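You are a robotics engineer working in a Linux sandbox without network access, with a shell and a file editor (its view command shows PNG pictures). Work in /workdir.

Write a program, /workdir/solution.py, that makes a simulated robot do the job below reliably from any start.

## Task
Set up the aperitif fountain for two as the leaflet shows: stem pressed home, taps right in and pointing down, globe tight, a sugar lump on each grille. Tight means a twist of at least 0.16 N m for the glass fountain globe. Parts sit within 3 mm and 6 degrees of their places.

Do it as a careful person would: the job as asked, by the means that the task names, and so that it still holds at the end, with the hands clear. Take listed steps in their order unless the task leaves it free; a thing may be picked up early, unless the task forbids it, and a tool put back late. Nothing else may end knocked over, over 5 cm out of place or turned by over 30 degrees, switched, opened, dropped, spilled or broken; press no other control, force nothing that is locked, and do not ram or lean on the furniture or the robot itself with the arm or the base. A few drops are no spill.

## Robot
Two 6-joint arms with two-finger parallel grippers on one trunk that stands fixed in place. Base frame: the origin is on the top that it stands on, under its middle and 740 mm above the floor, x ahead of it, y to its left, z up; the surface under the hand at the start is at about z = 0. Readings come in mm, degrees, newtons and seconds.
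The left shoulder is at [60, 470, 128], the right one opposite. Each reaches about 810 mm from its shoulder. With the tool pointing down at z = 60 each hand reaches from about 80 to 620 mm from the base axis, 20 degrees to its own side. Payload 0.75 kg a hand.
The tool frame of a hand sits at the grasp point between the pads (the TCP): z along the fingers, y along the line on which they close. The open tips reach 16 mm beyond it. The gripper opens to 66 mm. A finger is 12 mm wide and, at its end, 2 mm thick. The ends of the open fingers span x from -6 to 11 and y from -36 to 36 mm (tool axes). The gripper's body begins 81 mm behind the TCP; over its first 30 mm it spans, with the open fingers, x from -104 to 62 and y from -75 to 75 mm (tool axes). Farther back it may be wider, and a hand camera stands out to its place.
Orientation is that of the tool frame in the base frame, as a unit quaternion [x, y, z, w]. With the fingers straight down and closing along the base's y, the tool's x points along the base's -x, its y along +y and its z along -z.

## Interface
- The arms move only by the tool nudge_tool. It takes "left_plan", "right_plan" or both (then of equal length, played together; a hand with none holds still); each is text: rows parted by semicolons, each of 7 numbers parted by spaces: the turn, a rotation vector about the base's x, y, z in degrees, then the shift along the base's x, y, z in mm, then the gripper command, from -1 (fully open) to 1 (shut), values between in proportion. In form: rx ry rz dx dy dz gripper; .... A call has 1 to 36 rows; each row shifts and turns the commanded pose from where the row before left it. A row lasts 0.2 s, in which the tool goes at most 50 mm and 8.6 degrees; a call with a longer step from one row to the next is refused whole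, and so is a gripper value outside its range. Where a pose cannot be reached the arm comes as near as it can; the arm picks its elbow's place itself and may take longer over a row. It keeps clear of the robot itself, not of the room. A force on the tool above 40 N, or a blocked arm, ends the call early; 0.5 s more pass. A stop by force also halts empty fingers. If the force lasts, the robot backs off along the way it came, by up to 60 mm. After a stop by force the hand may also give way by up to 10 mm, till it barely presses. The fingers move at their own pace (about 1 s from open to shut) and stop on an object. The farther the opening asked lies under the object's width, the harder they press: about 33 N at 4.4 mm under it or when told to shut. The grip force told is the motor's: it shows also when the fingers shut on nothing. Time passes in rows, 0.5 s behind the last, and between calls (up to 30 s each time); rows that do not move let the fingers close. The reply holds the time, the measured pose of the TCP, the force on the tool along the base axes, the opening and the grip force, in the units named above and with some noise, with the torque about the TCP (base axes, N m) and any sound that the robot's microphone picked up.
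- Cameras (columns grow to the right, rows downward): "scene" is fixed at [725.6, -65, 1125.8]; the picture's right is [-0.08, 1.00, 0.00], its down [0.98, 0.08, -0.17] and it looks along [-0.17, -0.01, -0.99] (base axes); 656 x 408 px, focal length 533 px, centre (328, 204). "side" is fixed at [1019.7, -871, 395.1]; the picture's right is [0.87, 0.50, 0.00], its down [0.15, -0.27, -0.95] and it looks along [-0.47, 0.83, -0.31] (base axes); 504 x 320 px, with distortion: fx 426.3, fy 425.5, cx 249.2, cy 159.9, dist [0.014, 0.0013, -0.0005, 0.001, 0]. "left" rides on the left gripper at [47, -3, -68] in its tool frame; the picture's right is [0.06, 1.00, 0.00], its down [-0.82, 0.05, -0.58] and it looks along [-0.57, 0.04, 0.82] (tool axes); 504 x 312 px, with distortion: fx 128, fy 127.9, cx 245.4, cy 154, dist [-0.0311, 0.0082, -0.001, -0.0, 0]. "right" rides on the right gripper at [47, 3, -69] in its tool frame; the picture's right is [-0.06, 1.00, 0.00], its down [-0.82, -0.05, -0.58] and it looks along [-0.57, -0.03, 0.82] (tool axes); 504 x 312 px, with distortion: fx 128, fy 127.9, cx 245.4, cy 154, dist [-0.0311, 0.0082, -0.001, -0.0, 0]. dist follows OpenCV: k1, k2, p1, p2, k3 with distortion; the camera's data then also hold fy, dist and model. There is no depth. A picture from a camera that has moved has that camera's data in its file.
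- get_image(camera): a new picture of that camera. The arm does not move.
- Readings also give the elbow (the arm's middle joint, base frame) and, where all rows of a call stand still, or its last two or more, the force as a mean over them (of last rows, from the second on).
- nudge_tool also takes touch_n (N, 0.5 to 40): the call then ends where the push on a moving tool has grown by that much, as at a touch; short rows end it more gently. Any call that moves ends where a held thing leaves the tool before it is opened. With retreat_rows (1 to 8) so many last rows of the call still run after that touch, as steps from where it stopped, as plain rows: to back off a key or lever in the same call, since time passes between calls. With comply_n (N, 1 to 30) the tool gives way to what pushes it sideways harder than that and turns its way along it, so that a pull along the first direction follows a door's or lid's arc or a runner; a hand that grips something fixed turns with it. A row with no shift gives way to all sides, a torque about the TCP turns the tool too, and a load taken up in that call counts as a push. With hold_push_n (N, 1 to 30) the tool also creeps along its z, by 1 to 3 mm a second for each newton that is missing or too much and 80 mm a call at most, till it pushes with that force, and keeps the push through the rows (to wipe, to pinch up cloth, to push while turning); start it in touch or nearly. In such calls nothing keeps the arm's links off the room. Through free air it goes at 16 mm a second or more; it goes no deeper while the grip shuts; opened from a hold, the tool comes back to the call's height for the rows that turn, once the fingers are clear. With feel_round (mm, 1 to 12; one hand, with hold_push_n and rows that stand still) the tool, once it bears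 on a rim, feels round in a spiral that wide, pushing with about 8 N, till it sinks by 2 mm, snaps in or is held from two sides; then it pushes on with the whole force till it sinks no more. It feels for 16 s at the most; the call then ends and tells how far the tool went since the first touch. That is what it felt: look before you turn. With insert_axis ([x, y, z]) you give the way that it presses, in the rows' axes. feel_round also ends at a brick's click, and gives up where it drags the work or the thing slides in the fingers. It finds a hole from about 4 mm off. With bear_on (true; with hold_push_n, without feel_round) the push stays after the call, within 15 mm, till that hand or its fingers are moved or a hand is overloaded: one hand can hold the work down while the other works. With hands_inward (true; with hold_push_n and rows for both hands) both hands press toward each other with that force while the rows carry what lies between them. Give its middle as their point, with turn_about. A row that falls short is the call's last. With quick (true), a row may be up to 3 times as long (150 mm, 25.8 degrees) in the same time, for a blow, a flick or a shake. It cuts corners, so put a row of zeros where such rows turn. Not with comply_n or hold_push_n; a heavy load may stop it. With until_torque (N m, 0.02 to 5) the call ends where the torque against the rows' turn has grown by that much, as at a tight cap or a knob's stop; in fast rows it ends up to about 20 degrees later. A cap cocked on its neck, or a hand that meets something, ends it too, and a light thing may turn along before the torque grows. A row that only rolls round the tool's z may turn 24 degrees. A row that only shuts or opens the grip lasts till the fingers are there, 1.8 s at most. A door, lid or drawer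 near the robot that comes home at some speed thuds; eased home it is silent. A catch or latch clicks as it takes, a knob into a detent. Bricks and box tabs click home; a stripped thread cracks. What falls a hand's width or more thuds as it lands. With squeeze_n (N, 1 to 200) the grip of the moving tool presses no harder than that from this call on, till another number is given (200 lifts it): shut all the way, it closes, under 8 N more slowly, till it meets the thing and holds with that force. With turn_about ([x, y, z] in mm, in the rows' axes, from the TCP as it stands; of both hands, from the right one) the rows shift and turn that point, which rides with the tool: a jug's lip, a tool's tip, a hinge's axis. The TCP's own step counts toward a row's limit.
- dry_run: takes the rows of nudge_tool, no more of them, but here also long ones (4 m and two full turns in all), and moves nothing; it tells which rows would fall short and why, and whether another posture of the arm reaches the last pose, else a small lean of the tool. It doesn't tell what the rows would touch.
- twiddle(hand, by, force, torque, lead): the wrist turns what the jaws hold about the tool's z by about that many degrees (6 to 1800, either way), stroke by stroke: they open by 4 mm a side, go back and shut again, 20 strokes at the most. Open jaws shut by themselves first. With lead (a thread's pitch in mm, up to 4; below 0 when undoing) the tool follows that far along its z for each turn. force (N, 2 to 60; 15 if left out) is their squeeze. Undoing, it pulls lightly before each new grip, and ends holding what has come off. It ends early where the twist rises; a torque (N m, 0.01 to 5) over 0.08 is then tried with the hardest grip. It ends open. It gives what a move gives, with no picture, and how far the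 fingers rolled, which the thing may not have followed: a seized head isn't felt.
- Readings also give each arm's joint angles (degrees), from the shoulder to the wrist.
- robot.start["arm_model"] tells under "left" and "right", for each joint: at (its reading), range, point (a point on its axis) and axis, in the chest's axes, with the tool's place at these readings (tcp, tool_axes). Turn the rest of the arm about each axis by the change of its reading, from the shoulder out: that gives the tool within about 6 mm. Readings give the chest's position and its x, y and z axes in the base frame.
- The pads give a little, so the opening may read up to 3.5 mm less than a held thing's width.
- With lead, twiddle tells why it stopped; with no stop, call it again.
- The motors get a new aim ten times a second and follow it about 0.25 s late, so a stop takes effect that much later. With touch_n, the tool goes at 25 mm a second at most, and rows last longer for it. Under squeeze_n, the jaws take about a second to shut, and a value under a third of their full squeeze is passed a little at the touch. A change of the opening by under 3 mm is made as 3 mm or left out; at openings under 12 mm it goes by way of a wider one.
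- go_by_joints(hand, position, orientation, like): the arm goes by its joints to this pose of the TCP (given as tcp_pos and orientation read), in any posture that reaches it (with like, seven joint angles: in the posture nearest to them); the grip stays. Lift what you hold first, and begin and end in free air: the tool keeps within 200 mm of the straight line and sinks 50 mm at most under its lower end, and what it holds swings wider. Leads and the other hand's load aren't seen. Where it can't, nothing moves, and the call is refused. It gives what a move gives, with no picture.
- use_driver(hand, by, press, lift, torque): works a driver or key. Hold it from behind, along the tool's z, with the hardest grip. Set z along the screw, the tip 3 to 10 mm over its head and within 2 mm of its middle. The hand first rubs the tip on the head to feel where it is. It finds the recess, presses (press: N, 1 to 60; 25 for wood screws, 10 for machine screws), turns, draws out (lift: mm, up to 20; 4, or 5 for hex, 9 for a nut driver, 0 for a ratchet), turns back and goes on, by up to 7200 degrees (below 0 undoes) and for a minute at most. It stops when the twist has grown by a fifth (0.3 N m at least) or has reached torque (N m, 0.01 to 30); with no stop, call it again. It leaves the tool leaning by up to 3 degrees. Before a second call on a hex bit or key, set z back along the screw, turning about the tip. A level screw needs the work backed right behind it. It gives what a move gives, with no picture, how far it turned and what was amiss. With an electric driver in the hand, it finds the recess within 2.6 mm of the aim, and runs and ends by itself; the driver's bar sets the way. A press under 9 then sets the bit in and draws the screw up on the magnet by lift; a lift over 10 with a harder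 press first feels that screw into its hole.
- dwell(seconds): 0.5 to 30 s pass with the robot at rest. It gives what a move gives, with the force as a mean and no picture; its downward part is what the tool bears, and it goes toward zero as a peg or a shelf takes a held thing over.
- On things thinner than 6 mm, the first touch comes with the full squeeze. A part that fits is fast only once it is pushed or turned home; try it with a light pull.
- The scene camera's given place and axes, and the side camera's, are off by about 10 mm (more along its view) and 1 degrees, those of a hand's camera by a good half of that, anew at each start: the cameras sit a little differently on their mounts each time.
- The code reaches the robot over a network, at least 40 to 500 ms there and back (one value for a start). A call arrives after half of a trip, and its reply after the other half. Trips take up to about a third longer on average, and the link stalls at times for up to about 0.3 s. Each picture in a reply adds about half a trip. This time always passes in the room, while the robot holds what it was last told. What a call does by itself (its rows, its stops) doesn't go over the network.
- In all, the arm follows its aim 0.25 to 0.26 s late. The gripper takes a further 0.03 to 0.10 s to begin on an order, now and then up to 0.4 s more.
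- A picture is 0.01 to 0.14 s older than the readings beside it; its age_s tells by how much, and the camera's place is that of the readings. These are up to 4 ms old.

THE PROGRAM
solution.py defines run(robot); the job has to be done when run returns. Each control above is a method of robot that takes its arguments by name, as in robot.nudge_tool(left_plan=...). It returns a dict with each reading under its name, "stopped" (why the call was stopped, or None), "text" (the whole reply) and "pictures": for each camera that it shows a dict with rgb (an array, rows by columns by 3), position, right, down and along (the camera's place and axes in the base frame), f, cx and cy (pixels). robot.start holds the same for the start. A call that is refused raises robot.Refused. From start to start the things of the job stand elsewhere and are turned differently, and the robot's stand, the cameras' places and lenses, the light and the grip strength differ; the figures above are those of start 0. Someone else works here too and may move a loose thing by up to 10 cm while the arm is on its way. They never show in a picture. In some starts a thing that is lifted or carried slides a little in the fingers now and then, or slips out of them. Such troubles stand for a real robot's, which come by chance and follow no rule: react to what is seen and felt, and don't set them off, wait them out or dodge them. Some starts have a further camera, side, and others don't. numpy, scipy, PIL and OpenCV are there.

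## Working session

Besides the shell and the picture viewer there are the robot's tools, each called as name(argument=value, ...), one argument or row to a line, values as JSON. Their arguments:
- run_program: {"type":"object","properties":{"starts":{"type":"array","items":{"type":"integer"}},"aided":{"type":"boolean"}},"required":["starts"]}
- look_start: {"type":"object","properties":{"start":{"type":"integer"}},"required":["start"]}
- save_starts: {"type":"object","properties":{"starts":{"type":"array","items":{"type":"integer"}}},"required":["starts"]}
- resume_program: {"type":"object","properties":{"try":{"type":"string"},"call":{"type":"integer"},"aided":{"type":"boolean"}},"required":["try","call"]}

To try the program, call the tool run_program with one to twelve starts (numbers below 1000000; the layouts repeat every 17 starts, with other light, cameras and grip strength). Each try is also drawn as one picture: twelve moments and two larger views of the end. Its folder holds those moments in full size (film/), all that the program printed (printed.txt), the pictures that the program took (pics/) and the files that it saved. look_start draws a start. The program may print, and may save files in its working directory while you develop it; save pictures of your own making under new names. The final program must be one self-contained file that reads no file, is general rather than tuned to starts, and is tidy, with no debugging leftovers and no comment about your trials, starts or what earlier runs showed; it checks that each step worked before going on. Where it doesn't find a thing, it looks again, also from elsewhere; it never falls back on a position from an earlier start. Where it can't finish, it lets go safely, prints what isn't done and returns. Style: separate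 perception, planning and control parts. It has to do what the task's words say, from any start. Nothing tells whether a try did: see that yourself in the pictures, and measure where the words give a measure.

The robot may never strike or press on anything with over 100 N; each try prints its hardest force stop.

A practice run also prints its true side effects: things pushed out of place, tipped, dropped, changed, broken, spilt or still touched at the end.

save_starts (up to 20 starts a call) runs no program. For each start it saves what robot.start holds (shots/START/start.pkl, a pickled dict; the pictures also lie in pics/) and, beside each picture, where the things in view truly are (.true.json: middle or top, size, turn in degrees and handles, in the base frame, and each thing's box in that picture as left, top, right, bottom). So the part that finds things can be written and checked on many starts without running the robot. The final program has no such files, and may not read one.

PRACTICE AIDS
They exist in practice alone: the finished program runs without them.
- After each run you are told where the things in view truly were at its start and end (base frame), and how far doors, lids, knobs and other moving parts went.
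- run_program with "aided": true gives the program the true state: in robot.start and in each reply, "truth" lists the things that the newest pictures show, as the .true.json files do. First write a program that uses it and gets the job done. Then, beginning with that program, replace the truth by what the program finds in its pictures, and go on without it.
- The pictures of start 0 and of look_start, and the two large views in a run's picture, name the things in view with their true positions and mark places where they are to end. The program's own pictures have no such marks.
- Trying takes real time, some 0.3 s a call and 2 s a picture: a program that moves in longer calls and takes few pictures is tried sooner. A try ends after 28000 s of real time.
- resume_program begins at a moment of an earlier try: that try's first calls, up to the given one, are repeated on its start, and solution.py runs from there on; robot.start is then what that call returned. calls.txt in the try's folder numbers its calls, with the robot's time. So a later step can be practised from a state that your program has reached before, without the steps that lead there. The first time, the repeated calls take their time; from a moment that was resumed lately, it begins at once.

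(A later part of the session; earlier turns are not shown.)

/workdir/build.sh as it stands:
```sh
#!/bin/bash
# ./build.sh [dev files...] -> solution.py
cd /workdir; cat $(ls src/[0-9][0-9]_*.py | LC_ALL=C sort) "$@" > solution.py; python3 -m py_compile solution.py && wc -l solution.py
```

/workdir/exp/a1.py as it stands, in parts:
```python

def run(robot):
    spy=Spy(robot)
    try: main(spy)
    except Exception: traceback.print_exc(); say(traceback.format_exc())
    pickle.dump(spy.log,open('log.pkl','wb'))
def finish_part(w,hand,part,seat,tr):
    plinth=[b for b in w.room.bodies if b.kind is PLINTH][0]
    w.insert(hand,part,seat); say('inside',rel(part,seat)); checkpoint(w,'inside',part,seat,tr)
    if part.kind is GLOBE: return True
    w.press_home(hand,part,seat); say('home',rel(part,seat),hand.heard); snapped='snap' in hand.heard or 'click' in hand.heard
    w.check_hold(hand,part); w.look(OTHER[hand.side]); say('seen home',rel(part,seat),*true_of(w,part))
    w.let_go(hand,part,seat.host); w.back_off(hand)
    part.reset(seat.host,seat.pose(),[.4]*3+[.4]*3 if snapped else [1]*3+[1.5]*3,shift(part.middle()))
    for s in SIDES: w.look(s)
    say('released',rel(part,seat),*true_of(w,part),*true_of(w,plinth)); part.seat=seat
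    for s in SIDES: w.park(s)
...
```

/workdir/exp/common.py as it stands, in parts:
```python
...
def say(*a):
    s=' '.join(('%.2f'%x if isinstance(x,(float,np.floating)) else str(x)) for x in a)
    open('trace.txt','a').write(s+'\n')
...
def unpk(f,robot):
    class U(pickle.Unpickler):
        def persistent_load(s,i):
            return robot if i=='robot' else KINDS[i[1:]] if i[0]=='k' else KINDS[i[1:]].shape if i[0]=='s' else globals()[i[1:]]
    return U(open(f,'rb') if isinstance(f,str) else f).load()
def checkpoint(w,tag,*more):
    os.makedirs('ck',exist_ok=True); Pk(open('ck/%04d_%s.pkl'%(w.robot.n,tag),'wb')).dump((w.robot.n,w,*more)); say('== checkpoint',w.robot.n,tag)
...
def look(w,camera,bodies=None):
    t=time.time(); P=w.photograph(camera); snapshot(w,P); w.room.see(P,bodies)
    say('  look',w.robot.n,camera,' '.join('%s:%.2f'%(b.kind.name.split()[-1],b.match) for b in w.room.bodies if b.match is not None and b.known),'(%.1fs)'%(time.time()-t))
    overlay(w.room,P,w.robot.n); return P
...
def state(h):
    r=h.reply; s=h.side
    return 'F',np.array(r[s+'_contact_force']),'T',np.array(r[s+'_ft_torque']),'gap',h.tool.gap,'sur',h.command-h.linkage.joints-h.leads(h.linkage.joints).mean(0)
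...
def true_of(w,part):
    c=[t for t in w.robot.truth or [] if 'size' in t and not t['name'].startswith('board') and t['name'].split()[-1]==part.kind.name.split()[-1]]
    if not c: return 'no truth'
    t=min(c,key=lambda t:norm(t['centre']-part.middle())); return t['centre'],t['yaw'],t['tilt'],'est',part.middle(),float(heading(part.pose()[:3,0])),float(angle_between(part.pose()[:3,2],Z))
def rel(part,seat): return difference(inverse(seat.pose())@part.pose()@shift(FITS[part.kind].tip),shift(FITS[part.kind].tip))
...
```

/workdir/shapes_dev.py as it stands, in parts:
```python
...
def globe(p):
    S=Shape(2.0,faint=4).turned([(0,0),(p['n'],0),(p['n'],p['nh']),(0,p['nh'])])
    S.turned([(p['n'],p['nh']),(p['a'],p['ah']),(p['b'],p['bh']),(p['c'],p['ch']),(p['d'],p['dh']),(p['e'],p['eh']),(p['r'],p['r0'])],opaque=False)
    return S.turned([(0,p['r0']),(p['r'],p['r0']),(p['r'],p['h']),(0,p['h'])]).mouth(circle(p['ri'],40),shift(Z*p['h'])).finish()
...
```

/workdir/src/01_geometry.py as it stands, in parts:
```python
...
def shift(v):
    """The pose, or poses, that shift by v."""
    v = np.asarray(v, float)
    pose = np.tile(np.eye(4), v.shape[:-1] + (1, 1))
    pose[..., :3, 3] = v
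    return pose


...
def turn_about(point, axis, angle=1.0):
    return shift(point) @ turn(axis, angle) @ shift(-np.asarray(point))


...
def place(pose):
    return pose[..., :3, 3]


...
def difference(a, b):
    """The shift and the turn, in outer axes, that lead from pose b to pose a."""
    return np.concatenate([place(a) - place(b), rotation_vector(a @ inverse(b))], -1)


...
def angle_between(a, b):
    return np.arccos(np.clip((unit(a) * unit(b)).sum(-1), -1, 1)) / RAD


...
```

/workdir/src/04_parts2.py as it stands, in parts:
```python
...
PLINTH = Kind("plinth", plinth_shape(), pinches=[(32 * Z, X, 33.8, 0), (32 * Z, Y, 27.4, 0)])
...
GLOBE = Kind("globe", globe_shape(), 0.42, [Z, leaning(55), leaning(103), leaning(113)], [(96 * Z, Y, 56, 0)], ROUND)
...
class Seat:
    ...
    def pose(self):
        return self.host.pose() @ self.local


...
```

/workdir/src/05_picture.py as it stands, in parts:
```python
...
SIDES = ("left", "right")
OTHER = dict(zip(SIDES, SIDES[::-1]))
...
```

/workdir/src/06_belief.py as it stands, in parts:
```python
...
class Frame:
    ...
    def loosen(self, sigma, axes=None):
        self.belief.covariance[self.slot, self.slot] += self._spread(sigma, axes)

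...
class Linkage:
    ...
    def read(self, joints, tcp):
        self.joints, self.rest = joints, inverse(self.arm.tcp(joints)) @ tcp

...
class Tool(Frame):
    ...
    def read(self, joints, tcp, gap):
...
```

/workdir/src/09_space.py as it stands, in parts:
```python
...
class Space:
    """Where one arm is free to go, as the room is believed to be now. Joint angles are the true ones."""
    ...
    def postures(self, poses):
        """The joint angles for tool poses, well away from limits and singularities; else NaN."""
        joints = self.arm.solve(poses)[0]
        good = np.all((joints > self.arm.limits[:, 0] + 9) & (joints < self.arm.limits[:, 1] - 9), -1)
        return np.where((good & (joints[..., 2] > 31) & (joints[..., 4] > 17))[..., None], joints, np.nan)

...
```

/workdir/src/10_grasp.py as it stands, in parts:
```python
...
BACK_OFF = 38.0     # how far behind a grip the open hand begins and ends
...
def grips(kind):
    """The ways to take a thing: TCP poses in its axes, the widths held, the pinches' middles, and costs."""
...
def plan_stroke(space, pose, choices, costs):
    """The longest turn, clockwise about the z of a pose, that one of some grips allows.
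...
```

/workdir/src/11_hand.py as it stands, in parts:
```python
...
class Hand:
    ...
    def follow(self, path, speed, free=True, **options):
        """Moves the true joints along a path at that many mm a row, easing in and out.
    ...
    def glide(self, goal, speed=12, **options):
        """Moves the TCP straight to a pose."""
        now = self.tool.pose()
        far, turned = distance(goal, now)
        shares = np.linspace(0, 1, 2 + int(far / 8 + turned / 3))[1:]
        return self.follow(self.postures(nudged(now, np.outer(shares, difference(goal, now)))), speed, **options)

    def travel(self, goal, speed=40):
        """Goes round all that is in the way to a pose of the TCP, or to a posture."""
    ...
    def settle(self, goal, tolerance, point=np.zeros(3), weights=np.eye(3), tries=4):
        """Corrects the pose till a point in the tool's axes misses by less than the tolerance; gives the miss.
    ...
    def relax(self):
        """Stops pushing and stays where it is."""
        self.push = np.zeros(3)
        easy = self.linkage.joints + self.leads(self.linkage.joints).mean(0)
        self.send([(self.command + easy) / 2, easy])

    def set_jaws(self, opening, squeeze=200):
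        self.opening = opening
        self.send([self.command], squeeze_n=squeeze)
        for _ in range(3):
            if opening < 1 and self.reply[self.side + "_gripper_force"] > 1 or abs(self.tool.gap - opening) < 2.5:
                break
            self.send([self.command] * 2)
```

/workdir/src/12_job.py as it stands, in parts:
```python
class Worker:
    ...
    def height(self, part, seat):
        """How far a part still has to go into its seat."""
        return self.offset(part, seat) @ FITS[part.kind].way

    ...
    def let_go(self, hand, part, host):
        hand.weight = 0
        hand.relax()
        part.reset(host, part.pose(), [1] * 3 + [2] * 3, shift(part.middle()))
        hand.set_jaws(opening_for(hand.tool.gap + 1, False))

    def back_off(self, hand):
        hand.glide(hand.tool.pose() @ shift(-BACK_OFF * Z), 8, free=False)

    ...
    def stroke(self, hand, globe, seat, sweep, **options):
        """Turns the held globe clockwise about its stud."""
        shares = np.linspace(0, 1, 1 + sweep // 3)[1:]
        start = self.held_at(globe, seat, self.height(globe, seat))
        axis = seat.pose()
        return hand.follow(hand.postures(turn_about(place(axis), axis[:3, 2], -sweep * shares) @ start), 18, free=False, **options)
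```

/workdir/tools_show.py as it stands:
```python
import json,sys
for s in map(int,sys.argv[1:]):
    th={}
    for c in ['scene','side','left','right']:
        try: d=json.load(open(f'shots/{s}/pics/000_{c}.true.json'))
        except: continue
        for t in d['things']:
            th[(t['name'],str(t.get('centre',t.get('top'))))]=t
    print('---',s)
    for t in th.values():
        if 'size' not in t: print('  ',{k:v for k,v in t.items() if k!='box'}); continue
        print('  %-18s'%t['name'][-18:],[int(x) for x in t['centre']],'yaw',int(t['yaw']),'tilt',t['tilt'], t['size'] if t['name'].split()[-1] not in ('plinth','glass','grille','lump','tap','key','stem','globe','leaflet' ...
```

View /workdir/start0/pics/000_scene.png

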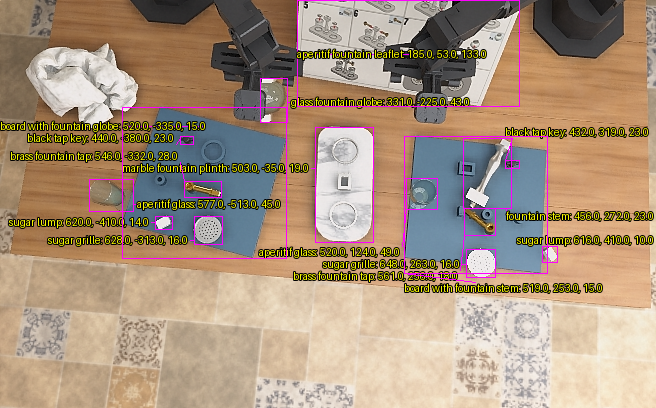

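```bash
cd /workdir && python3 tools_show.py 0 1 2 3 4 5 6 7 8 9 10 11 12 13 14 15 16 | cut -c1-110; ls v | head -80
```

```text
--- 0
  le fountain plinth [503, -35, 19] yaw 3 tilt 0 
  aperitif glass     [577, -513, 45] yaw -8 tilt 14 
  sugar grille       [628, -313, 16] yaw 164 tilt 0 
  sugar lump         [620, -410, 14] yaw 123 tilt 0 
  brass fountain tap [546, -332, 28] yaw -100 tilt 1 
  black tap key      [440, -380, 23] yaw -89 tilt 0 
  aperitif glass     [520, 124, 49] yaw 52 tilt 0 
  sugar grille       [648, 263, 16] yaw 133 tilt 0 
  sugar lump         [616, 410, 10] yaw 39 tilt 16 
  brass fountain tap [561, 256, 18] yaw 51 tilt 15 
  black tap key      [432, 319, 23] yaw 96 tilt 0 
  fountain stem      [456, 272, 23] yaw 65 tilt 92 
  ass fountain globe [331, -225, 43] yaw -145 tilt 55 
  f fountain leaflet [185, 53, 133] yaw 85 tilt 0 
  ith fountain globe [520, -335, 15] yaw 80 tilt 0 
  with fountain stem [519, 253, 15] yaw 88 tilt 0 
--- 1
  le fountain plinth [471, -81, 19] yaw -163 tilt 0 
  aperitif glass     [643, -234, 49] yaw 56 tilt 0 
  sugar grille       [654, -476, 16] yaw 126 tilt 0 
  sugar lump         [573, -494, 14] yaw 40 tilt 0 
  brass fountain tap [545, -421, 18] yaw -175 tilt 15 
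  black tap key      [409, -442, 23] yaw -176 tilt 0 
  aperitif glass     [662, 139, 46] yaw -93 tilt 15 
  sugar grille       [595, 298, 16] yaw 170 tilt 0 
  sugar lump         [633, 357, 14] yaw -133 tilt 0 
  brass fountain tap [524, 248, 18] yaw 93 tilt 15 
  black tap key      [587, 366, 23] yaw -85 tilt 0 
  fountain stem      [402, 153, 20] yaw -179 tilt 89 
  ass fountain globe [468, -272, 60] yaw 168 tilt 0 
  f fountain leaflet [184, -23, 133] yaw 96 tilt 0 
  with fountain stem [524, 253, 15] yaw 82 tilt 0 
  ith fountain globe [526, -360, 15] yaw 91 tilt 0 
--- 2
  le fountain plinth [533, -24, 19] yaw -144 tilt 0 
  aperitif glass     [542, -211, 49] yaw 144 tilt 0 
  sugar grille       [641, -307, 16] yaw -99 tilt 0 
  sugar lump         [580, -426, 14] yaw 151 tilt 0 
  brass fountain tap [557, -352, 18] yaw 135 tilt 15 
  black tap key      [493, -433, 23] yaw -171 tilt 0 
  aperitif glass     [605, 466, 46] yaw -137 tilt 17 
  sugar grille       [605, 276, 16] yaw 3 tilt 0 
  sugar lump         [607, 390, 14] yaw 90 tilt 0 
  brass fountain tap [462, 368, 18] yaw -58 tilt 15 
  black tap key      [660, 359, 15] yaw 16 tilt 0 
  fountain stem      [361, 328, 19] yaw -93 tilt 95 
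  ass fountain globe [412, -268, 60] yaw 82 tilt 0 
  f fountain leaflet [167, -105, 133] yaw 88 tilt 0 
  ith fountain globe [537, -311, 15] yaw 90 tilt 0 
--- 3
  le fountain plinth [447, 36, 19] yaw -12 tilt 0 
  aperitif glass     [512, -185, 49] yaw 60 tilt 0 
  sugar grille       [639, -171, 16] yaw 79 tilt 0 
  sugar lump         [595, -369, 14] yaw 131 tilt 0 
  brass fountain tap [537, -297, 28] yaw -90 tilt 1 
  black tap key      [516, -478, 8] yaw -10 tilt 96 
  aperitif glass     [493, 183, 49] yaw 4 tilt 0 
  sugar grille       [618, 289, 16] yaw 176 tilt 0 
  sugar lump         [589, 454, 11] yaw 140 tilt 22 
  brass fountain tap [484, 411, 18] yaw -60 tilt 15 
  black tap key      [577, 334, 16] yaw 103 tilt 96 
  fountain stem      [404, 315, 20] yaw 100 tilt 89 
  ass fountain globe [391, -180, 60] yaw 124 tilt 0 
   {'name': 'striped t-shirt', 'centre': [326.0, -576.0, 31.0], 'corners': [[229.0, -540.0, 17.0], [318.0, -68
  f fountain leaflet [193, -32, 133] yaw 91 tilt 0 
  with fountain stem [514, 305, 15] yaw 87 tilt 0 
--- 4
  le fountain plinth [491, -7, 19] yaw 20 tilt 0 
  aperitif glass     [517, -180, 49] yaw -59 tilt 0 
  sugar grille       [625, -291, 16] yaw 61 tilt 0 
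  sugar lump         [642, -359, 14] yaw 40 tilt 0 
  brass fountain tap [508, -281, 18] yaw -109 tilt 15 
  black tap key      [383, -359, 23] yaw -83 tilt 0 
  aperitif glass     [545, 195, 49] yaw -131 tilt 0 
  sugar grille       [657, 278, 16] yaw 90 tilt 0 
  sugar lump         [635, 421, 14] yaw -34 tilt 0 
  brass fountain tap [510, 326, 24] yaw 168 tilt 2 
  black tap key      [472, 402, 23] yaw 79 tilt 0 
  fountain stem      [411, 326, 19] yaw -109 tilt 95 
  ass fountain globe [272, -266, 46] yaw -100 tilt 113 
  f fountain leaflet [165, 37, 133] yaw 90 tilt 0 
   {'name': 'striped t-shirt', 'centre': [326.0, -576.0, 31.0], 'corners': [[229.0, -540.0, 17.0], [318.0, -68
  with fountain stem [524, 300, 15] yaw 89 tilt 0 
--- 5
  le fountain plinth [534, 84, 19] yaw 16 tilt 0 
  aperitif glass     [356, -52, 45] yaw 99 tilt 15 
  sugar grille       [643, -242, 16] yaw 15 tilt 0 
  sugar lump         [596, -333, 14] yaw -88 tilt 0 
  brass fountain tap [486, -288, 18] yaw -45 tilt 15 
  black tap key      [483, -144, 23] yaw -129 tilt 0 
  aperitif glass     [610, 265, 49] yaw -18 tilt 0 
  sugar grille       [655, 358, 14] yaw -77 tilt 18 
  sugar lump         [586, 424, 14] yaw -42 tilt 0 
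  brass fountain tap [518, 377, 18] yaw -112 tilt 15 
  black tap key      [396, 252, 15] yaw -7 tilt 0 
  fountain stem      [374, 320, 19] yaw -123 tilt 95 
  ass fountain globe [278, -172, 44] yaw 52 tilt 103 
  f fountain leaflet [178, 139, 133] yaw 89 tilt 0 
   {'name': 'striped t-shirt', 'centre': [326.0, -476.0, 31.0], 'corners': [[229.0, -440.0, 17.0], [318.0, -58
  with fountain stem [512, 405, 15] yaw 90 tilt 0 
--- 6
  le fountain plinth [546, 57, 19] yaw 6 tilt 0 
  aperitif glass     [599, -79, 49] yaw 176 tilt 0 
  sugar grille       [603, -251, 16] yaw 53 tilt 0 
  sugar lump         [608, -339, 14] yaw 15 tilt 0 
  brass fountain tap [492, -205, 18] yaw -44 tilt 15 
  black tap key      [505, -285, 23] yaw -143 tilt 0 
  aperitif glass     [603, 259, 46] yaw 69 tilt 16 
  sugar grille       [621, 448, 16] yaw -24 tilt 0 
  sugar lump         [603, 528, 14] yaw 116 tilt 0 
  brass fountain tap [503, 395, 18] yaw 45 tilt 15 
  black tap key      [441, 488, 23] yaw -16 tilt 0 
  fountain stem      [377, 409, 19] yaw -129 tilt 95 
  ass fountain globe [315, -177, 44] yaw 114 tilt 55 
  f fountain leaflet [186, -1, 133] yaw 89 tilt 0 
   {'name': 'striped t-shirt', 'centre': [326.0, -476.0, 31.0], 'corners': [[229.0, -440.0, 17.0], [318.0, -58
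  with fountain stem [510, 428, 15] yaw 86 tilt 0 
--- 7
  le fountain plinth [489, 93, 19] yaw 166 tilt 0 
  aperitif glass     [632, -49, 45] yaw 103 tilt 15 
  sugar grille       [582, -254, 16] yaw -72 tilt 0 
  sugar lump         [569, -330, 14] yaw 57 tilt 0 
  brass fountain tap [495, -188, 18] yaw 58 tilt 15 
  black tap key      [488, -64, 23] yaw 143 tilt 0 
  aperitif glass     [539, 284, 49] yaw -87 tilt 0 
  sugar grille       [644, 374, 14] yaw 132 tilt 19 
  sugar lump         [623, 510, 14] yaw 14 tilt 0 
  brass fountain tap [514, 450, 18] yaw -174 tilt 15 
  black tap key      [520, 350, 23] yaw -20 tilt 0 
  fountain stem      [437, 326, 23] yaw 75 tilt 92 
  ass fountain globe [280, -157, 47] yaw -109 tilt 103 
  f fountain leaflet [192, 162, 133] yaw 80 tilt 0 
  ith fountain globe [506, -204, 15] yaw 86 tilt 0 
  with fountain stem [504, 410, 15] yaw 86 tilt 0 
--- 8
  le fountain plinth [538, 87, 19] yaw 1 tilt 0 
  aperitif glass     [635, -301, 49] yaw 1 tilt 0 
  sugar grille       [609, -212, 16] yaw 86 tilt 0 
  sugar lump         [562, -372, 9] yaw -12 tilt 90 
  brass fountain tap [540, -199, 28] yaw -94 tilt 1 
  black tap key      [517, -274, 23] yaw 72 tilt 0 
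  aperitif glass     [588, 304, 49] yaw -179 tilt 0 
  sugar grille       [633, 487, 15] yaw 77 tilt 20 
  sugar lump         [596, 564, 13] yaw 142 tilt 29 
  brass fountain tap [500, 408, 18] yaw 134 tilt 15 
  black tap key      [569, 440, 23] yaw 144 tilt 0 
  fountain stem      [377, 389, 19] yaw 112 tilt 88 
  ass fountain globe [415, -146, 60] yaw -145 tilt 0 
  f fountain leaflet [183, 102, 133] yaw 86 tilt 0 
  ith fountain globe [514, -205, 15] yaw 86 tilt 0 
  with fountain stem [512, 390, 15] yaw 104 tilt 0 
--- 9
  le fountain plinth [479, -17, 19] yaw -10 tilt 0 
  aperitif glass     [496, -152, 49] yaw 179 tilt 0 
  sugar grille       [613, -261, 16] yaw 171 tilt 0 
  sugar lump         [629, -384, 14] yaw 114 tilt 0 
  brass fountain tap [458, -356, 18] yaw 50 tilt 15 
  black tap key      [596, -462, 15] yaw -41 tilt 0 
  aperitif glass     [669, 196, 46] yaw -110 tilt 17 
  sugar grille       [610, 338, 16] yaw -100 tilt 0 
  sugar lump         [630, 415, 14] yaw -138 tilt 0 
  brass fountain tap [530, 245, 18] yaw -90 tilt 15 
  black tap key      [491, 402, 23] yaw -39 tilt 0 
  fountain stem      [413, 217, 20] yaw 124 tilt 89 
  ass fountain globe [343, -304, 52] yaw 147 tilt 0 
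  ith fountain globe [506, -291, 15] yaw 90 tilt 0 
  f fountain leaflet [175, 90, 133] yaw 88 tilt 0 
--- 10
  le fountain plinth [546, -11, 19] yaw -28 tilt 0 
  aperitif glass     [636, -445, 49] yaw 91 tilt 0 
  sugar grille       [614, -315, 16] yaw 90 tilt 0 
  sugar lump         [602, -390, 14] yaw -72 tilt 0 
  brass fountain tap [549, -196, 17] yaw -69 tilt 90 
  black tap key      [502, -430, 23] yaw 7 tilt 0 
  aperitif glass     [516, 440, 49] yaw -124 tilt 0 
  sugar grille       [652, 242, 15] yaw -163 tilt 21 
  sugar lump         [623, 393, 14] yaw 50 tilt 0 
  brass fountain tap [497, 270, 18] yaw -104 tilt 15 
  black tap key      [619, 146, 15] yaw 133 tilt 0 
  fountain stem      [408, 213, 20] yaw 74 tilt 89 
  ass fountain globe [390, -220, 60] yaw 170 tilt 0 
  f fountain leaflet [187, -86, 133] yaw 94 tilt 0 
  with fountain stem [512, 305, 15] yaw 90 tilt 0 
  ith fountain globe [519, -316, 15] yaw 90 tilt 0 
--- 11
  le fountain plinth [502, 6, 19] yaw -158 tilt 0 
  aperitif glass     [538, -162, 49] yaw 147 tilt 0 
  sugar grille       [641, -291, 16] yaw 124 tilt 0 
  sugar lump         [592, -372, 14] yaw -178 tilt 0 
  brass fountain tap [551, -293, 28] yaw -86 tilt 1 
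  black tap key      [543, -425, 23] yaw -151 tilt 0 
  aperitif glass     [704, 232, 23] yaw 91 tilt 92 
  sugar grille       [596, 380, 16] yaw 147 tilt 0 
  sugar lump         [535, 463, 14] yaw -65 tilt 0 
  brass fountain tap [506, 268, 18] yaw -114 tilt 15 
  black tap key      [518, 350, 23] yaw 160 tilt 0 
  fountain stem      [392, 234, 20] yaw 116 tilt 89 
  ass fountain globe [284, -273, 44] yaw -59 tilt 103 
  f fountain leaflet [180, 97, 133] yaw 93 tilt 0 
  with fountain stem [485, 351, 15] yaw 92 tilt 0 
  ith fountain globe [527, -302, 15] yaw 94 tilt 0 
--- 12
  le fountain plinth [499, -32, 19] yaw -175 tilt 0 
  aperitif glass     [627, -194, 49] yaw -14 tilt 0 
  sugar grille       [623, -322, 16] yaw 89 tilt 0 
  sugar lump         [639, -411, 14] yaw -80 tilt 0 
  brass fountain tap [517, -240, 18] yaw -11 tilt 15 
  black tap key      [458, -419, 23] yaw 175 tilt 0 
  aperitif glass     [465, 358, 49] yaw -2 tilt 0 
  sugar grille       [655, 286, 16] yaw 174 tilt 0 
  sugar lump         [626, 367, 14] yaw 86 tilt 0 
  brass fountain tap [530, 172, 17] yaw 63 tilt 90 
  black tap key      [604, 455, 15] yaw -119 tilt 0 
  fountain stem      [409, 263, 20] yaw 140 tilt 89 
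  ass fountain globe [356, -319, 52] yaw -6 tilt 0 
  f fountain leaflet [177, 62, 133] yaw 85 tilt 0 
  ith fountain globe [528, -321, 15] yaw 89 tilt 0 
  with fountain stem [526, 288, 15] yaw 86 tilt 0 
--- 13
  le fountain plinth [510, -16, 19] yaw -20 tilt 0 
  aperitif glass     [609, -187, 49] yaw 37 tilt 0 
  sugar grille       [580, -386, 16] yaw 88 tilt 0 
  sugar lump         [579, -456, 13] yaw -102 tilt 28 
  brass fountain tap [515, -300, 28] yaw -88 tilt 1 
  black tap key      [512, -180, 23] yaw 101 tilt 0 
  aperitif glass     [514, 201, 49] yaw 10 tilt 0 
  sugar grille       [645, 339, 13] yaw -164 tilt 16 
  sugar lump         [585, 464, 12] yaw -32 tilt 24 
  brass fountain tap [567, 397, 18] yaw -160 tilt 15 
  black tap key      [478, 388, 23] yaw -63 tilt 0 
  fountain stem      [401, 262, 20] yaw 125 tilt 89 
  ass fountain globe [410, -265, 60] yaw 64 tilt 0 
  f fountain leaflet [184, 106, 133] yaw 91 tilt 0 
  ith fountain globe [490, -309, 15] yaw 92 tilt 0 
  with fountain stem [506, 295, 15] yaw 101 tilt 0 
--- 14
  le fountain plinth [545, 4, 19] yaw -135 tilt 0 
  aperitif glass     [555, -186, 49] yaw 76 tilt 0 
  sugar grille       [658, -357, 14] yaw 88 tilt 18 
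  sugar lump         [574, -441, 14] yaw -130 tilt 0 
  brass fountain tap [538, -322, 24] yaw 99 tilt 1 
  black tap key      [633, -437, 23] yaw -8 tilt 0 
  aperitif glass     [549, 213, 49] yaw 33 tilt 0 
  sugar grille       [609, 299, 16] yaw -66 tilt 0 
  sugar lump         [617, 447, 14] yaw 96 tilt 0 
  brass fountain tap [509, 306, 18] yaw 167 tilt 15 
  black tap key      [524, 385, 23] yaw -52 tilt 0 
  fountain stem      [391, 283, 23] yaw -134 tilt 92 
  ass fountain globe [414, -226, 60] yaw -42 tilt 0 
  f fountain leaflet [184, 92, 133] yaw 90 tilt 0 
  ith fountain globe [519, -304, 15] yaw 84 tilt 0 
  with fountain stem [486, 329, 15] yaw 87 tilt 0 
--- 15
  le fountain plinth [472, -13, 19] yaw 94 tilt 0 
  aperitif glass     [603, -165, 49] yaw -145 tilt 0 
  sugar grille       [640, -300, 16] yaw -87 tilt 0 
  sugar lump         [588, -363, 14] yaw -151 tilt 0 
  brass fountain tap [491, -190, 18] yaw -137 tilt 15 
  black tap key      [613, -408, 23] yaw -122 tilt 0 
  aperitif glass     [505, 313, 49] yaw 174 tilt 0 
  sugar grille       [604, 344, 16] yaw 9 tilt 0 
  sugar lump         [602, 459, 14] yaw -114 tilt 0 
  brass fountain tap [459, 384, 18] yaw -25 tilt 15 
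  black tap key      [651, 398, 23] yaw -1 tilt 0 
  fountain stem      [422, 212, 20] yaw 45 tilt 90 
  ass fountain globe [447, -303, 60] yaw 90 tilt 0 
  f fountain leaflet [189, -91, 133] yaw 84 tilt 0 
  with fountain stem [531, 327, 15] yaw 90 tilt 0 
  ith fountain globe [512, -305, 15] yaw 90 tilt 0 
--- 16
  le fountain plinth [534, -16, 19] yaw -170 tilt 0 
  aperitif glass     [640, -202, 49] yaw -115 tilt 0 
  sugar grille       [606, -333, 16] yaw 98 tilt 0 
  sugar lump         [640, -447, 12] yaw -10 tilt 25 
  brass fountain tap [548, -245, 18] yaw -21 tilt 15 
  black tap key      [568, -484, 8] yaw -158 tilt 96 
  aperitif glass     [607, 469, 45] yaw -115 tilt 13 
  sugar grille       [655, 271, 16] yaw 4 tilt 0 
  sugar lump         [657, 377, 14] yaw -64 tilt 0 
  brass fountain tap [523, 307, 18] yaw 146 tilt 15 
  black tap key      [470, 429, 23] yaw -130 tilt 0 
  fountain stem      [469, 161, 19] yaw -117 tilt 88 
  ass fountain globe [437, -238, 60] yaw 102 tilt 0 
  f fountain leaflet [176, 93, 133] yaw 92 tilt 0 
   {'name': 'striped t-shirt', 'centre': [326.0, -576.0, 31.0], 'corners': [[229.0, -540.0, 17.0], [318.0, -68
  with fountain stem [528, 301, 15] yaw 91 tilt 0 
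a.jpg
a.png
all0.jpg
all1.jpg
all2.jpg
b.jpg
fit2.pkl
fit3.pkl
fit4.pkl
globe.jpg
par.pkl
s0_left.png
s0_right.png
s0_scene.png
s0_side.png
tap.jpg
```

```bash
cd /workdir && tail -30 runs/016_start9/trace.txt | cut -c1-220; tail -5 runs/016_start9/calls.txt; cat > exp/s1.py <<'EOF'
def main(robot):
    robot.n,w,globe,seat,tr=unpk('/workdir/runs/016_start9/ck/0270_inside.pkl',robot); room=w.room; room.read(robot.start)
    hand=w.hands[tr.side]; other=OTHER[tr.side]
    plinth=[b for b in room.bodies if b.kind is PLINTH][0]
    say('start',rel(globe,seat),*state(hand))
    hand.push=-3*Z; hand.weight=0
    w.stroke(hand,globe,seat,42); say('stroked',rel(globe,seat),*state(hand),hand.heard)
    w.look(other); say('seen',rel(globe,seat),*true_of(w,globe))
    w.let_go(hand,globe,seat.host); w.look(other); say('let go',rel(globe,seat),*true_of(w,globe))
    w.back_off(hand); w.look(hand.side); w.look(other); say('backed',rel(globe,seat),*true_of(w,globe))
    poses,widths,middles,costs=grips(GLOBE)
    at=seat.pose()@shift(Z*w.height(globe,seat))
    for s in SIDES:
        g,sweep=plan_stroke(Space(room,s,[globe],alone=True),at,poses,costs); say('sweep',s,sweep,float(angle_between(g[:3,2],-Z)),place(g),g[2,0])
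    g,sweep=plan_stroke(Space(room,hand.side,[globe],alone=True),at,poses,costs)
    hand.opening=66; hand.travel(at@g@shift(-BACK_OFF*Z)); w.look(hand.side); hand.glide(at@g); hand.settle(at@g,1.5)
    checkpoint(w,'stroke',globe,seat,tr,g,sweep)
    for i in range(14):
        hand.set_jaws(0,8)
        start=seat.pose()@shift(Z*w.height(globe,seat))@g; axis=seat.pose()
        arc=turn_about(place(axis),axis[:3,2],-sweep*np.linspace(0,1,1+sweep//3))@start
        hand.push=-2*Z; hand.push_point=np.zeros(3)
        path=hand.postures(arc[1:])
        for piece in np.array_split(path,3):
            hand.follow(piece,18,free=False); say('  piece',difference(hand.tool.pose(),arc[-1]).round(1),*state(hand),hand.reply[hand.side+'_gripper_force'],hand.heard)
        hand.relax(); hand.set_jaws(66)
        globe.loosen([0.1,0.1,1,0.1,0.1,0.1]); plinth.loosen([.5,.5,0,0,0,.5])
        hand.follow(hand.postures(arc[::-1]),30)
        w.look(other); w.look(hand.side); say('stroke',i,rel(globe,seat),*true_of(w,globe),*true_of(w,plinth))
        hand.settle(seat.pose()@shift(Z*w.height(globe,seat))@g,1.5)
        if 'crack' in hand.heard: break
    w.back_off(hand)
EOF
./build.sh exp/common.py exp/s1.py
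```

```text
sweep 42
    travel 236 r q [  50.   17.   69.  -14.   37. -158.] miss [-0.  -1.2  0.7  0.4 -0.2  0. ]
  look 237 right plinth:0.48 board:0.60 board:0.59 glass:0.30 tap:0.33 glass:0.62 grille:0.47 tap:0.43 key:0.33 stem:0.09 globe:0.63 (1.1s)
    glide 238 r miss [ 0.6 -2.   0.6  0.  -0.3  0.2] push 0.00 F [ 0.4  0.7 -1.7] T [-0.1   0.04  0.  ] gap 55.50 sur [ 0.02  0.61 -0.1  -0.01  0.41  0.14]
    travel 239 l q [25. 29. 87. 98. 62. 66.] miss 
  look 240 left plinth:0.60 board:0.58 glass:0.25 grille:0.52 tap:0.45 key:0.48 stem:0.59 globe:0.52 (0.8s)
    settle 243 r 1.0 [-0.  -0.7  0.7  0.2 -0.6  0.3]
  look 244 right plinth:0.51 board:0.58 board:0.47 glass:0.27 tap:0.26 glass:0.46 tap:0.36 key:0.31 stem:0.09 globe:0.66 (0.7s)
  look 245 left plinth:0.58 board:0.64 glass:0.21 grille:0.51 tap:0.44 key:0.50 stem:0.60 globe:0.59 (0.9s)
brought [-0.78  0.64 16.87  0.34  0.17  0.21] [479.0, -17.0, 245.0] -80.00 2 est [479.08 -15.62 245.09] -9.06 0.37 [480.0, -16.0, 19.0] -11.00 0 est [479.34 -16.24  19.12] -10.49 0.06
== checkpoint 245 brought
    settle 247 r 0.7 [-0.1 -0.9 -2.1  0.3 -0.   0.2]
    glide 248 r miss [ 0.7  0.6  4.2  0.5 -0.9  0.1] push 0.00 F [-0.2 -1.6  2.1] T [ 0.1  -0.12  0.03] gap 55.50 sur [0.05 1.48 0.26 0.37 0.74 0.03]
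    glide 249 r miss [ 0.5  0.7  4.4  0.3 -0.9  0.3] push 3.00 F [-2.1 -1.8  3.1] T [ 0.14 -0.17  0.01] gap 55.50 sur [-0.13  1.35 -0.33  0.64  0.71 -0.18]
    glide 251 r miss [-0.3  0.9 -1.9  0.2  0.   0.6] push 0.00 F [-2.8 -4.8 -5.8] T [ 0.17 -0.08  0.04] gap 55.50 sur [ 0.22  1.33 -0.87 -0.48  0.94  0.49]
  look 252 right plinth:0.54 board:0.58 board:0.49 glass:0.25 tap:0.33 glass:0.48 tap:0.37 key:0.31 stem:0.16 globe:0.66 (0.7s)
  look 253 left plinth:0.57 board:0.61 glass:0.27 grille:0.49 tap:0.44 key:0.51 stem:0.61 globe:0.55 (0.9s)
    settle 255 r 0.6 [ 1.   0.8 -0.3 -0.2  0.3 -0.1]
    glide 256 r miss [ 0.2  1.2  2.5 -0.1 -0.4 -0. ] push 0.00 F [ 4.7  4.8 -1.7] T [-0.07  0.12 -0.03] gap 55.50 sur [-0.06 -1.31  0.8   0.28 -0.39  0.08]
    glide 257 r miss [-0.6  0.4  4.1  0.3 -0.2  0.2] push 0.00 F [4.3 5.6 0.6] T [-0.09  0.03 -0.04] gap 55.50 sur [-0.12 -1.04  0.65 -0.07 -0.19  0.4 ]
    glide 258 r miss [-0.5  0.4  4.3  0.4 -0.4  0.2] push 3.00 F [-1.2 -0.2  5. ] T [-0.14  0.04 -0.04] gap 55.50 sur [-0.11  1.43  0.55 -0.39 -0.08  0.51]
    glide 260 r miss [-0.4  0.8 -2.4 -0.   0.2  0.1] push 0.00 F [-3.6 -5.3 -5.7] T [ 0.07 -0.09  0.07] gap 55.50 sur [-0.1   1.08 -0.49 -0.18  0.33 -0.07]
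    settle 265 r 0.7 [ 0.8  0.7 -0.5 -0.6  0.2 -0.1]
    glide 266 r miss [ 1.1  0.   2.2 -0.  -0.2 -0.1] push 0.00 F [ 4.7  4.7 -0.3] T [-0.11  0.04 -0.04] gap 55.50 sur [-0.12 -1.36  0.87  0.26 -0.49  0.01]
    glide 267 r miss [ 1.6 -0.8  2.5  0.2  0.  -0.3] push 0.00 F [ 3.6  4.8 -0.9] T [-0.13 -0.02 -0.02] gap 55.50 sur [ 0.08 -1.24  0.86  0.09 -0.47  0.07]
    glide 268 r miss [ 0.5  0.2  1.4 -0.2 -0.2  0.3] push 0.00 F [ 6.   6.3 -2. ] T [-0.07  0.11  0.03] gap 55.50 sur [ 0.16 -1.25  0.61 -0.47 -0.23  0.83]
    glide 269 r miss [ 0.4  0.1  4.4  0.2 -0.7  0.2] push 0.00 F [ 6.1  5.6 -0.9] T [-0.07 -0.04  0.03] gap 55.50 sur [ 0.14 -1.02  0.52  0.06  0.07  0.43]
    glide 270 r miss [ 0.6  0.2  4.1  0.3 -0.8  0.3] push 3.00 F [0.3 0.  8.2] T [ 0.05 -0.2   0.07] gap 55.50 sur [0.08 1.47 0.36 0.26 0.77 0.53]
inside [ 1.78 -0.34  5.74  0.41 -0.75  0.33]
== checkpoint 270 inside
266 489.3 s nudge_tool
267 490.8 s nudge_tool
268 492.2 s nudge_tool
269 493.6 s nudge_tool
270 494.9 s nudge_tool
1929 solution.py
```

resume_program(
  try="016_start9",
  call=270,
  aided=true,
)

```text
start 9: the program crashed; ended at 495 s after 0 calls; force stops 0; side effects: fountain globe is still touched; picture: runs/017_start9/film.png
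truly, at the start (base frame, mm): marble fountain plinth middle [479.0, -17.0, 19.0], turned -10.0 degrees; aperitif glass middle [496.0, -152.0, 49.0], turned 179.0 degrees; sugar grille middle [613.0, -261.0, 16.0], turned 171.0 degrees; sugar lump middle [629.0, -384.0, 14.0], turned 114.0 degrees; brass fountain tap middle [458.0, -356.0, 18.0], turned 50.0 degrees; black tap key middle [596.0, -462.0, 15.0], turned -41.0 degrees; aperitif glass middle [669.0, 196.0, 46.0], turned -110.0 degrees; sugar grille middle [610.0, 338.0, 16.0], turned -100.0 degrees; sugar lump middle [630.0, 415.0, 14.0], turned -138.0 degrees; brass fountain tap middle [530.0, 245.0, 18.0], turned -90.0 degrees; black tap key middle [491.0, 402.0, 23.0], turned -39.0 degrees; fountain stem middle [413.0, 217.0, 20.0], turned 124.0 degrees; glass fountain globe middle [343.0, -304.0, 52.0], turned 147.0 degrees; board with fountain globe middle [506.0, -291.0, 15.0], turned 90.0 degrees; aperitif fountain leaflet middle [175.0, 90.0, 133.0], turned 88.0 degrees
truly, at the end (base frame, mm): marble fountain plinth middle [480.0, -16.0, 19.0], turned -11.0 degrees; aperitif glass middle [496.0, -152.0, 49.0], turned 179.0 degrees; sugar grille middle [613.0, -261.0, 16.0], turned 171.0 degrees; sugar lump middle [629.0, -384.0, 14.0], turned 114.0 degrees; brass fountain tap middle [438.0, -10.0, 159.0], turned 172.0 degrees; black tap key middle [596.0, -462.0, 15.0], turned -41.0 degrees; aperitif glass middle [669.0, 196.0, 46.0], turned -110.0 degrees; sugar grille middle [610.0, 338.0, 16.0], turned -100.0 degrees; sugar lump middle [630.0, 415.0, 14.0], turned -138.0 degrees; brass fountain tap middle [530.0, 245.0, 18.0], turned -90.0 degrees; black tap key middle [410.0, -6.0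, 176.0], turned -9.0 degrees; fountain stem middle [480.0, -16.0, 104.0], turned -9.0 degrees; glass fountain globe middle [480.0, -17.0, 234.0], turned -80.0 degrees; aperitif fountain leaflet middle [175.0, 90.0, 133.0], turned 88.0 degrees; board with fountain stem middle [533.0, 321.0, 15.0], turned 82.0 degrees; board with fountain globe middle [506.0, -291.0, 15.0], turned 90.0 degrees
Traceback (most recent call last):
KeyError: 'run'
```

```bash
cd /workdir && python3 - <<'EOF'
a=open('exp/a1.py').read()
i=a.index('def run(robot)'); j=a.index('def finish_part')
open('exp/common.py','a').write(a[i:j])
open('exp/a1.py','w').write(a[:i]+a[j:])
EOF
./build.sh exp/common.py exp/s1.py
```

```text
1934 solution.py
```

resume_program(
  try="016_start9",
  call=270,
  aided=true,
)

```text
start 9: the program ran to its end; ended at 976 s after 188 calls; force stops 0; side effects: none; picture: runs/018_start9/film.png
truly, at the start (base frame, mm): marble fountain plinth middle [479.0, -17.0, 19.0], turned -10.0 degrees; aperitif glass middle [496.0, -152.0, 49.0], turned 179.0 degrees; sugar grille middle [613.0, -261.0, 16.0], turned 171.0 degrees; sugar lump middle [629.0, -384.0, 14.0], turned 114.0 degrees; brass fountain tap middle [458.0, -356.0, 18.0], turned 50.0 degrees; black tap key middle [596.0, -462.0, 15.0], turned -41.0 degrees; aperitif glass middle [669.0, 196.0, 46.0], turned -110.0 degrees; sugar grille middle [610.0, 338.0, 16.0], turned -100.0 degrees; sugar lump middle [630.0, 415.0, 14.0], turned -138.0 degrees; brass fountain tap middle [530.0, 245.0, 18.0], turned -90.0 degrees; black tap key middle [491.0, 402.0, 23.0], turned -39.0 degrees; fountain stem middle [413.0, 217.0, 20.0], turned 124.0 degrees; glass fountain globe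 middle [343.0, -304.0, 52.0], turned 147.0 degrees; board with fountain globe middle [506.0, -291.0, 15.0], turned 90.0 degrees; aperitif fountain leaflet middle [175.0, 90.0, 133.0], turned 88.0 degrees
truly, at the end (base frame, mm): marble fountain plinth middle [480.0, -16.0, 19.0], turned -11.0 degrees; aperitif glass middle [496.0, -152.0, 49.0], turned 179.0 degrees; sugar grille middle [613.0, -261.0, 16.0], turned 171.0 degrees; sugar lump middle [629.0, -384.0, 14.0], turned 114.0 degrees; brass fountain tap middle [438.0, -10.0, 159.0], turned 172.0 degrees; black tap key middle [596.0, -462.0, 15.0], turned -41.0 degrees; aperitif glass middle [669.0, 196.0, 46.0], turned -110.0 degrees; sugar grille middle [610.0, 338.0, 16.0], turned -100.0 degrees; sugar lump middle [630.0, 415.0, 14.0], turned -138.0 degrees; brass fountain tap middle [530.0, 245.0, 18.0], turned -90.0 degrees; black tap key middle [410.0, -7.0, 176.0], turned -9.0 degrees; fountain stem middle [480.0, -16.0, 104.0], turned -9.0 degrees; glass fountain globe middle [480.0, -18.0, 228.0], turned -81.0 degrees; aperitif fountain leaflet middle [175.0, 90.0, 133.0], turned 88.0 degrees; board with fountain stem middle [533.0, 321.0, 15.0], turned 82.0 degrees; board with fountain globe middle [506.0, -291.0, 15.0], turned 90.0 degrees
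```

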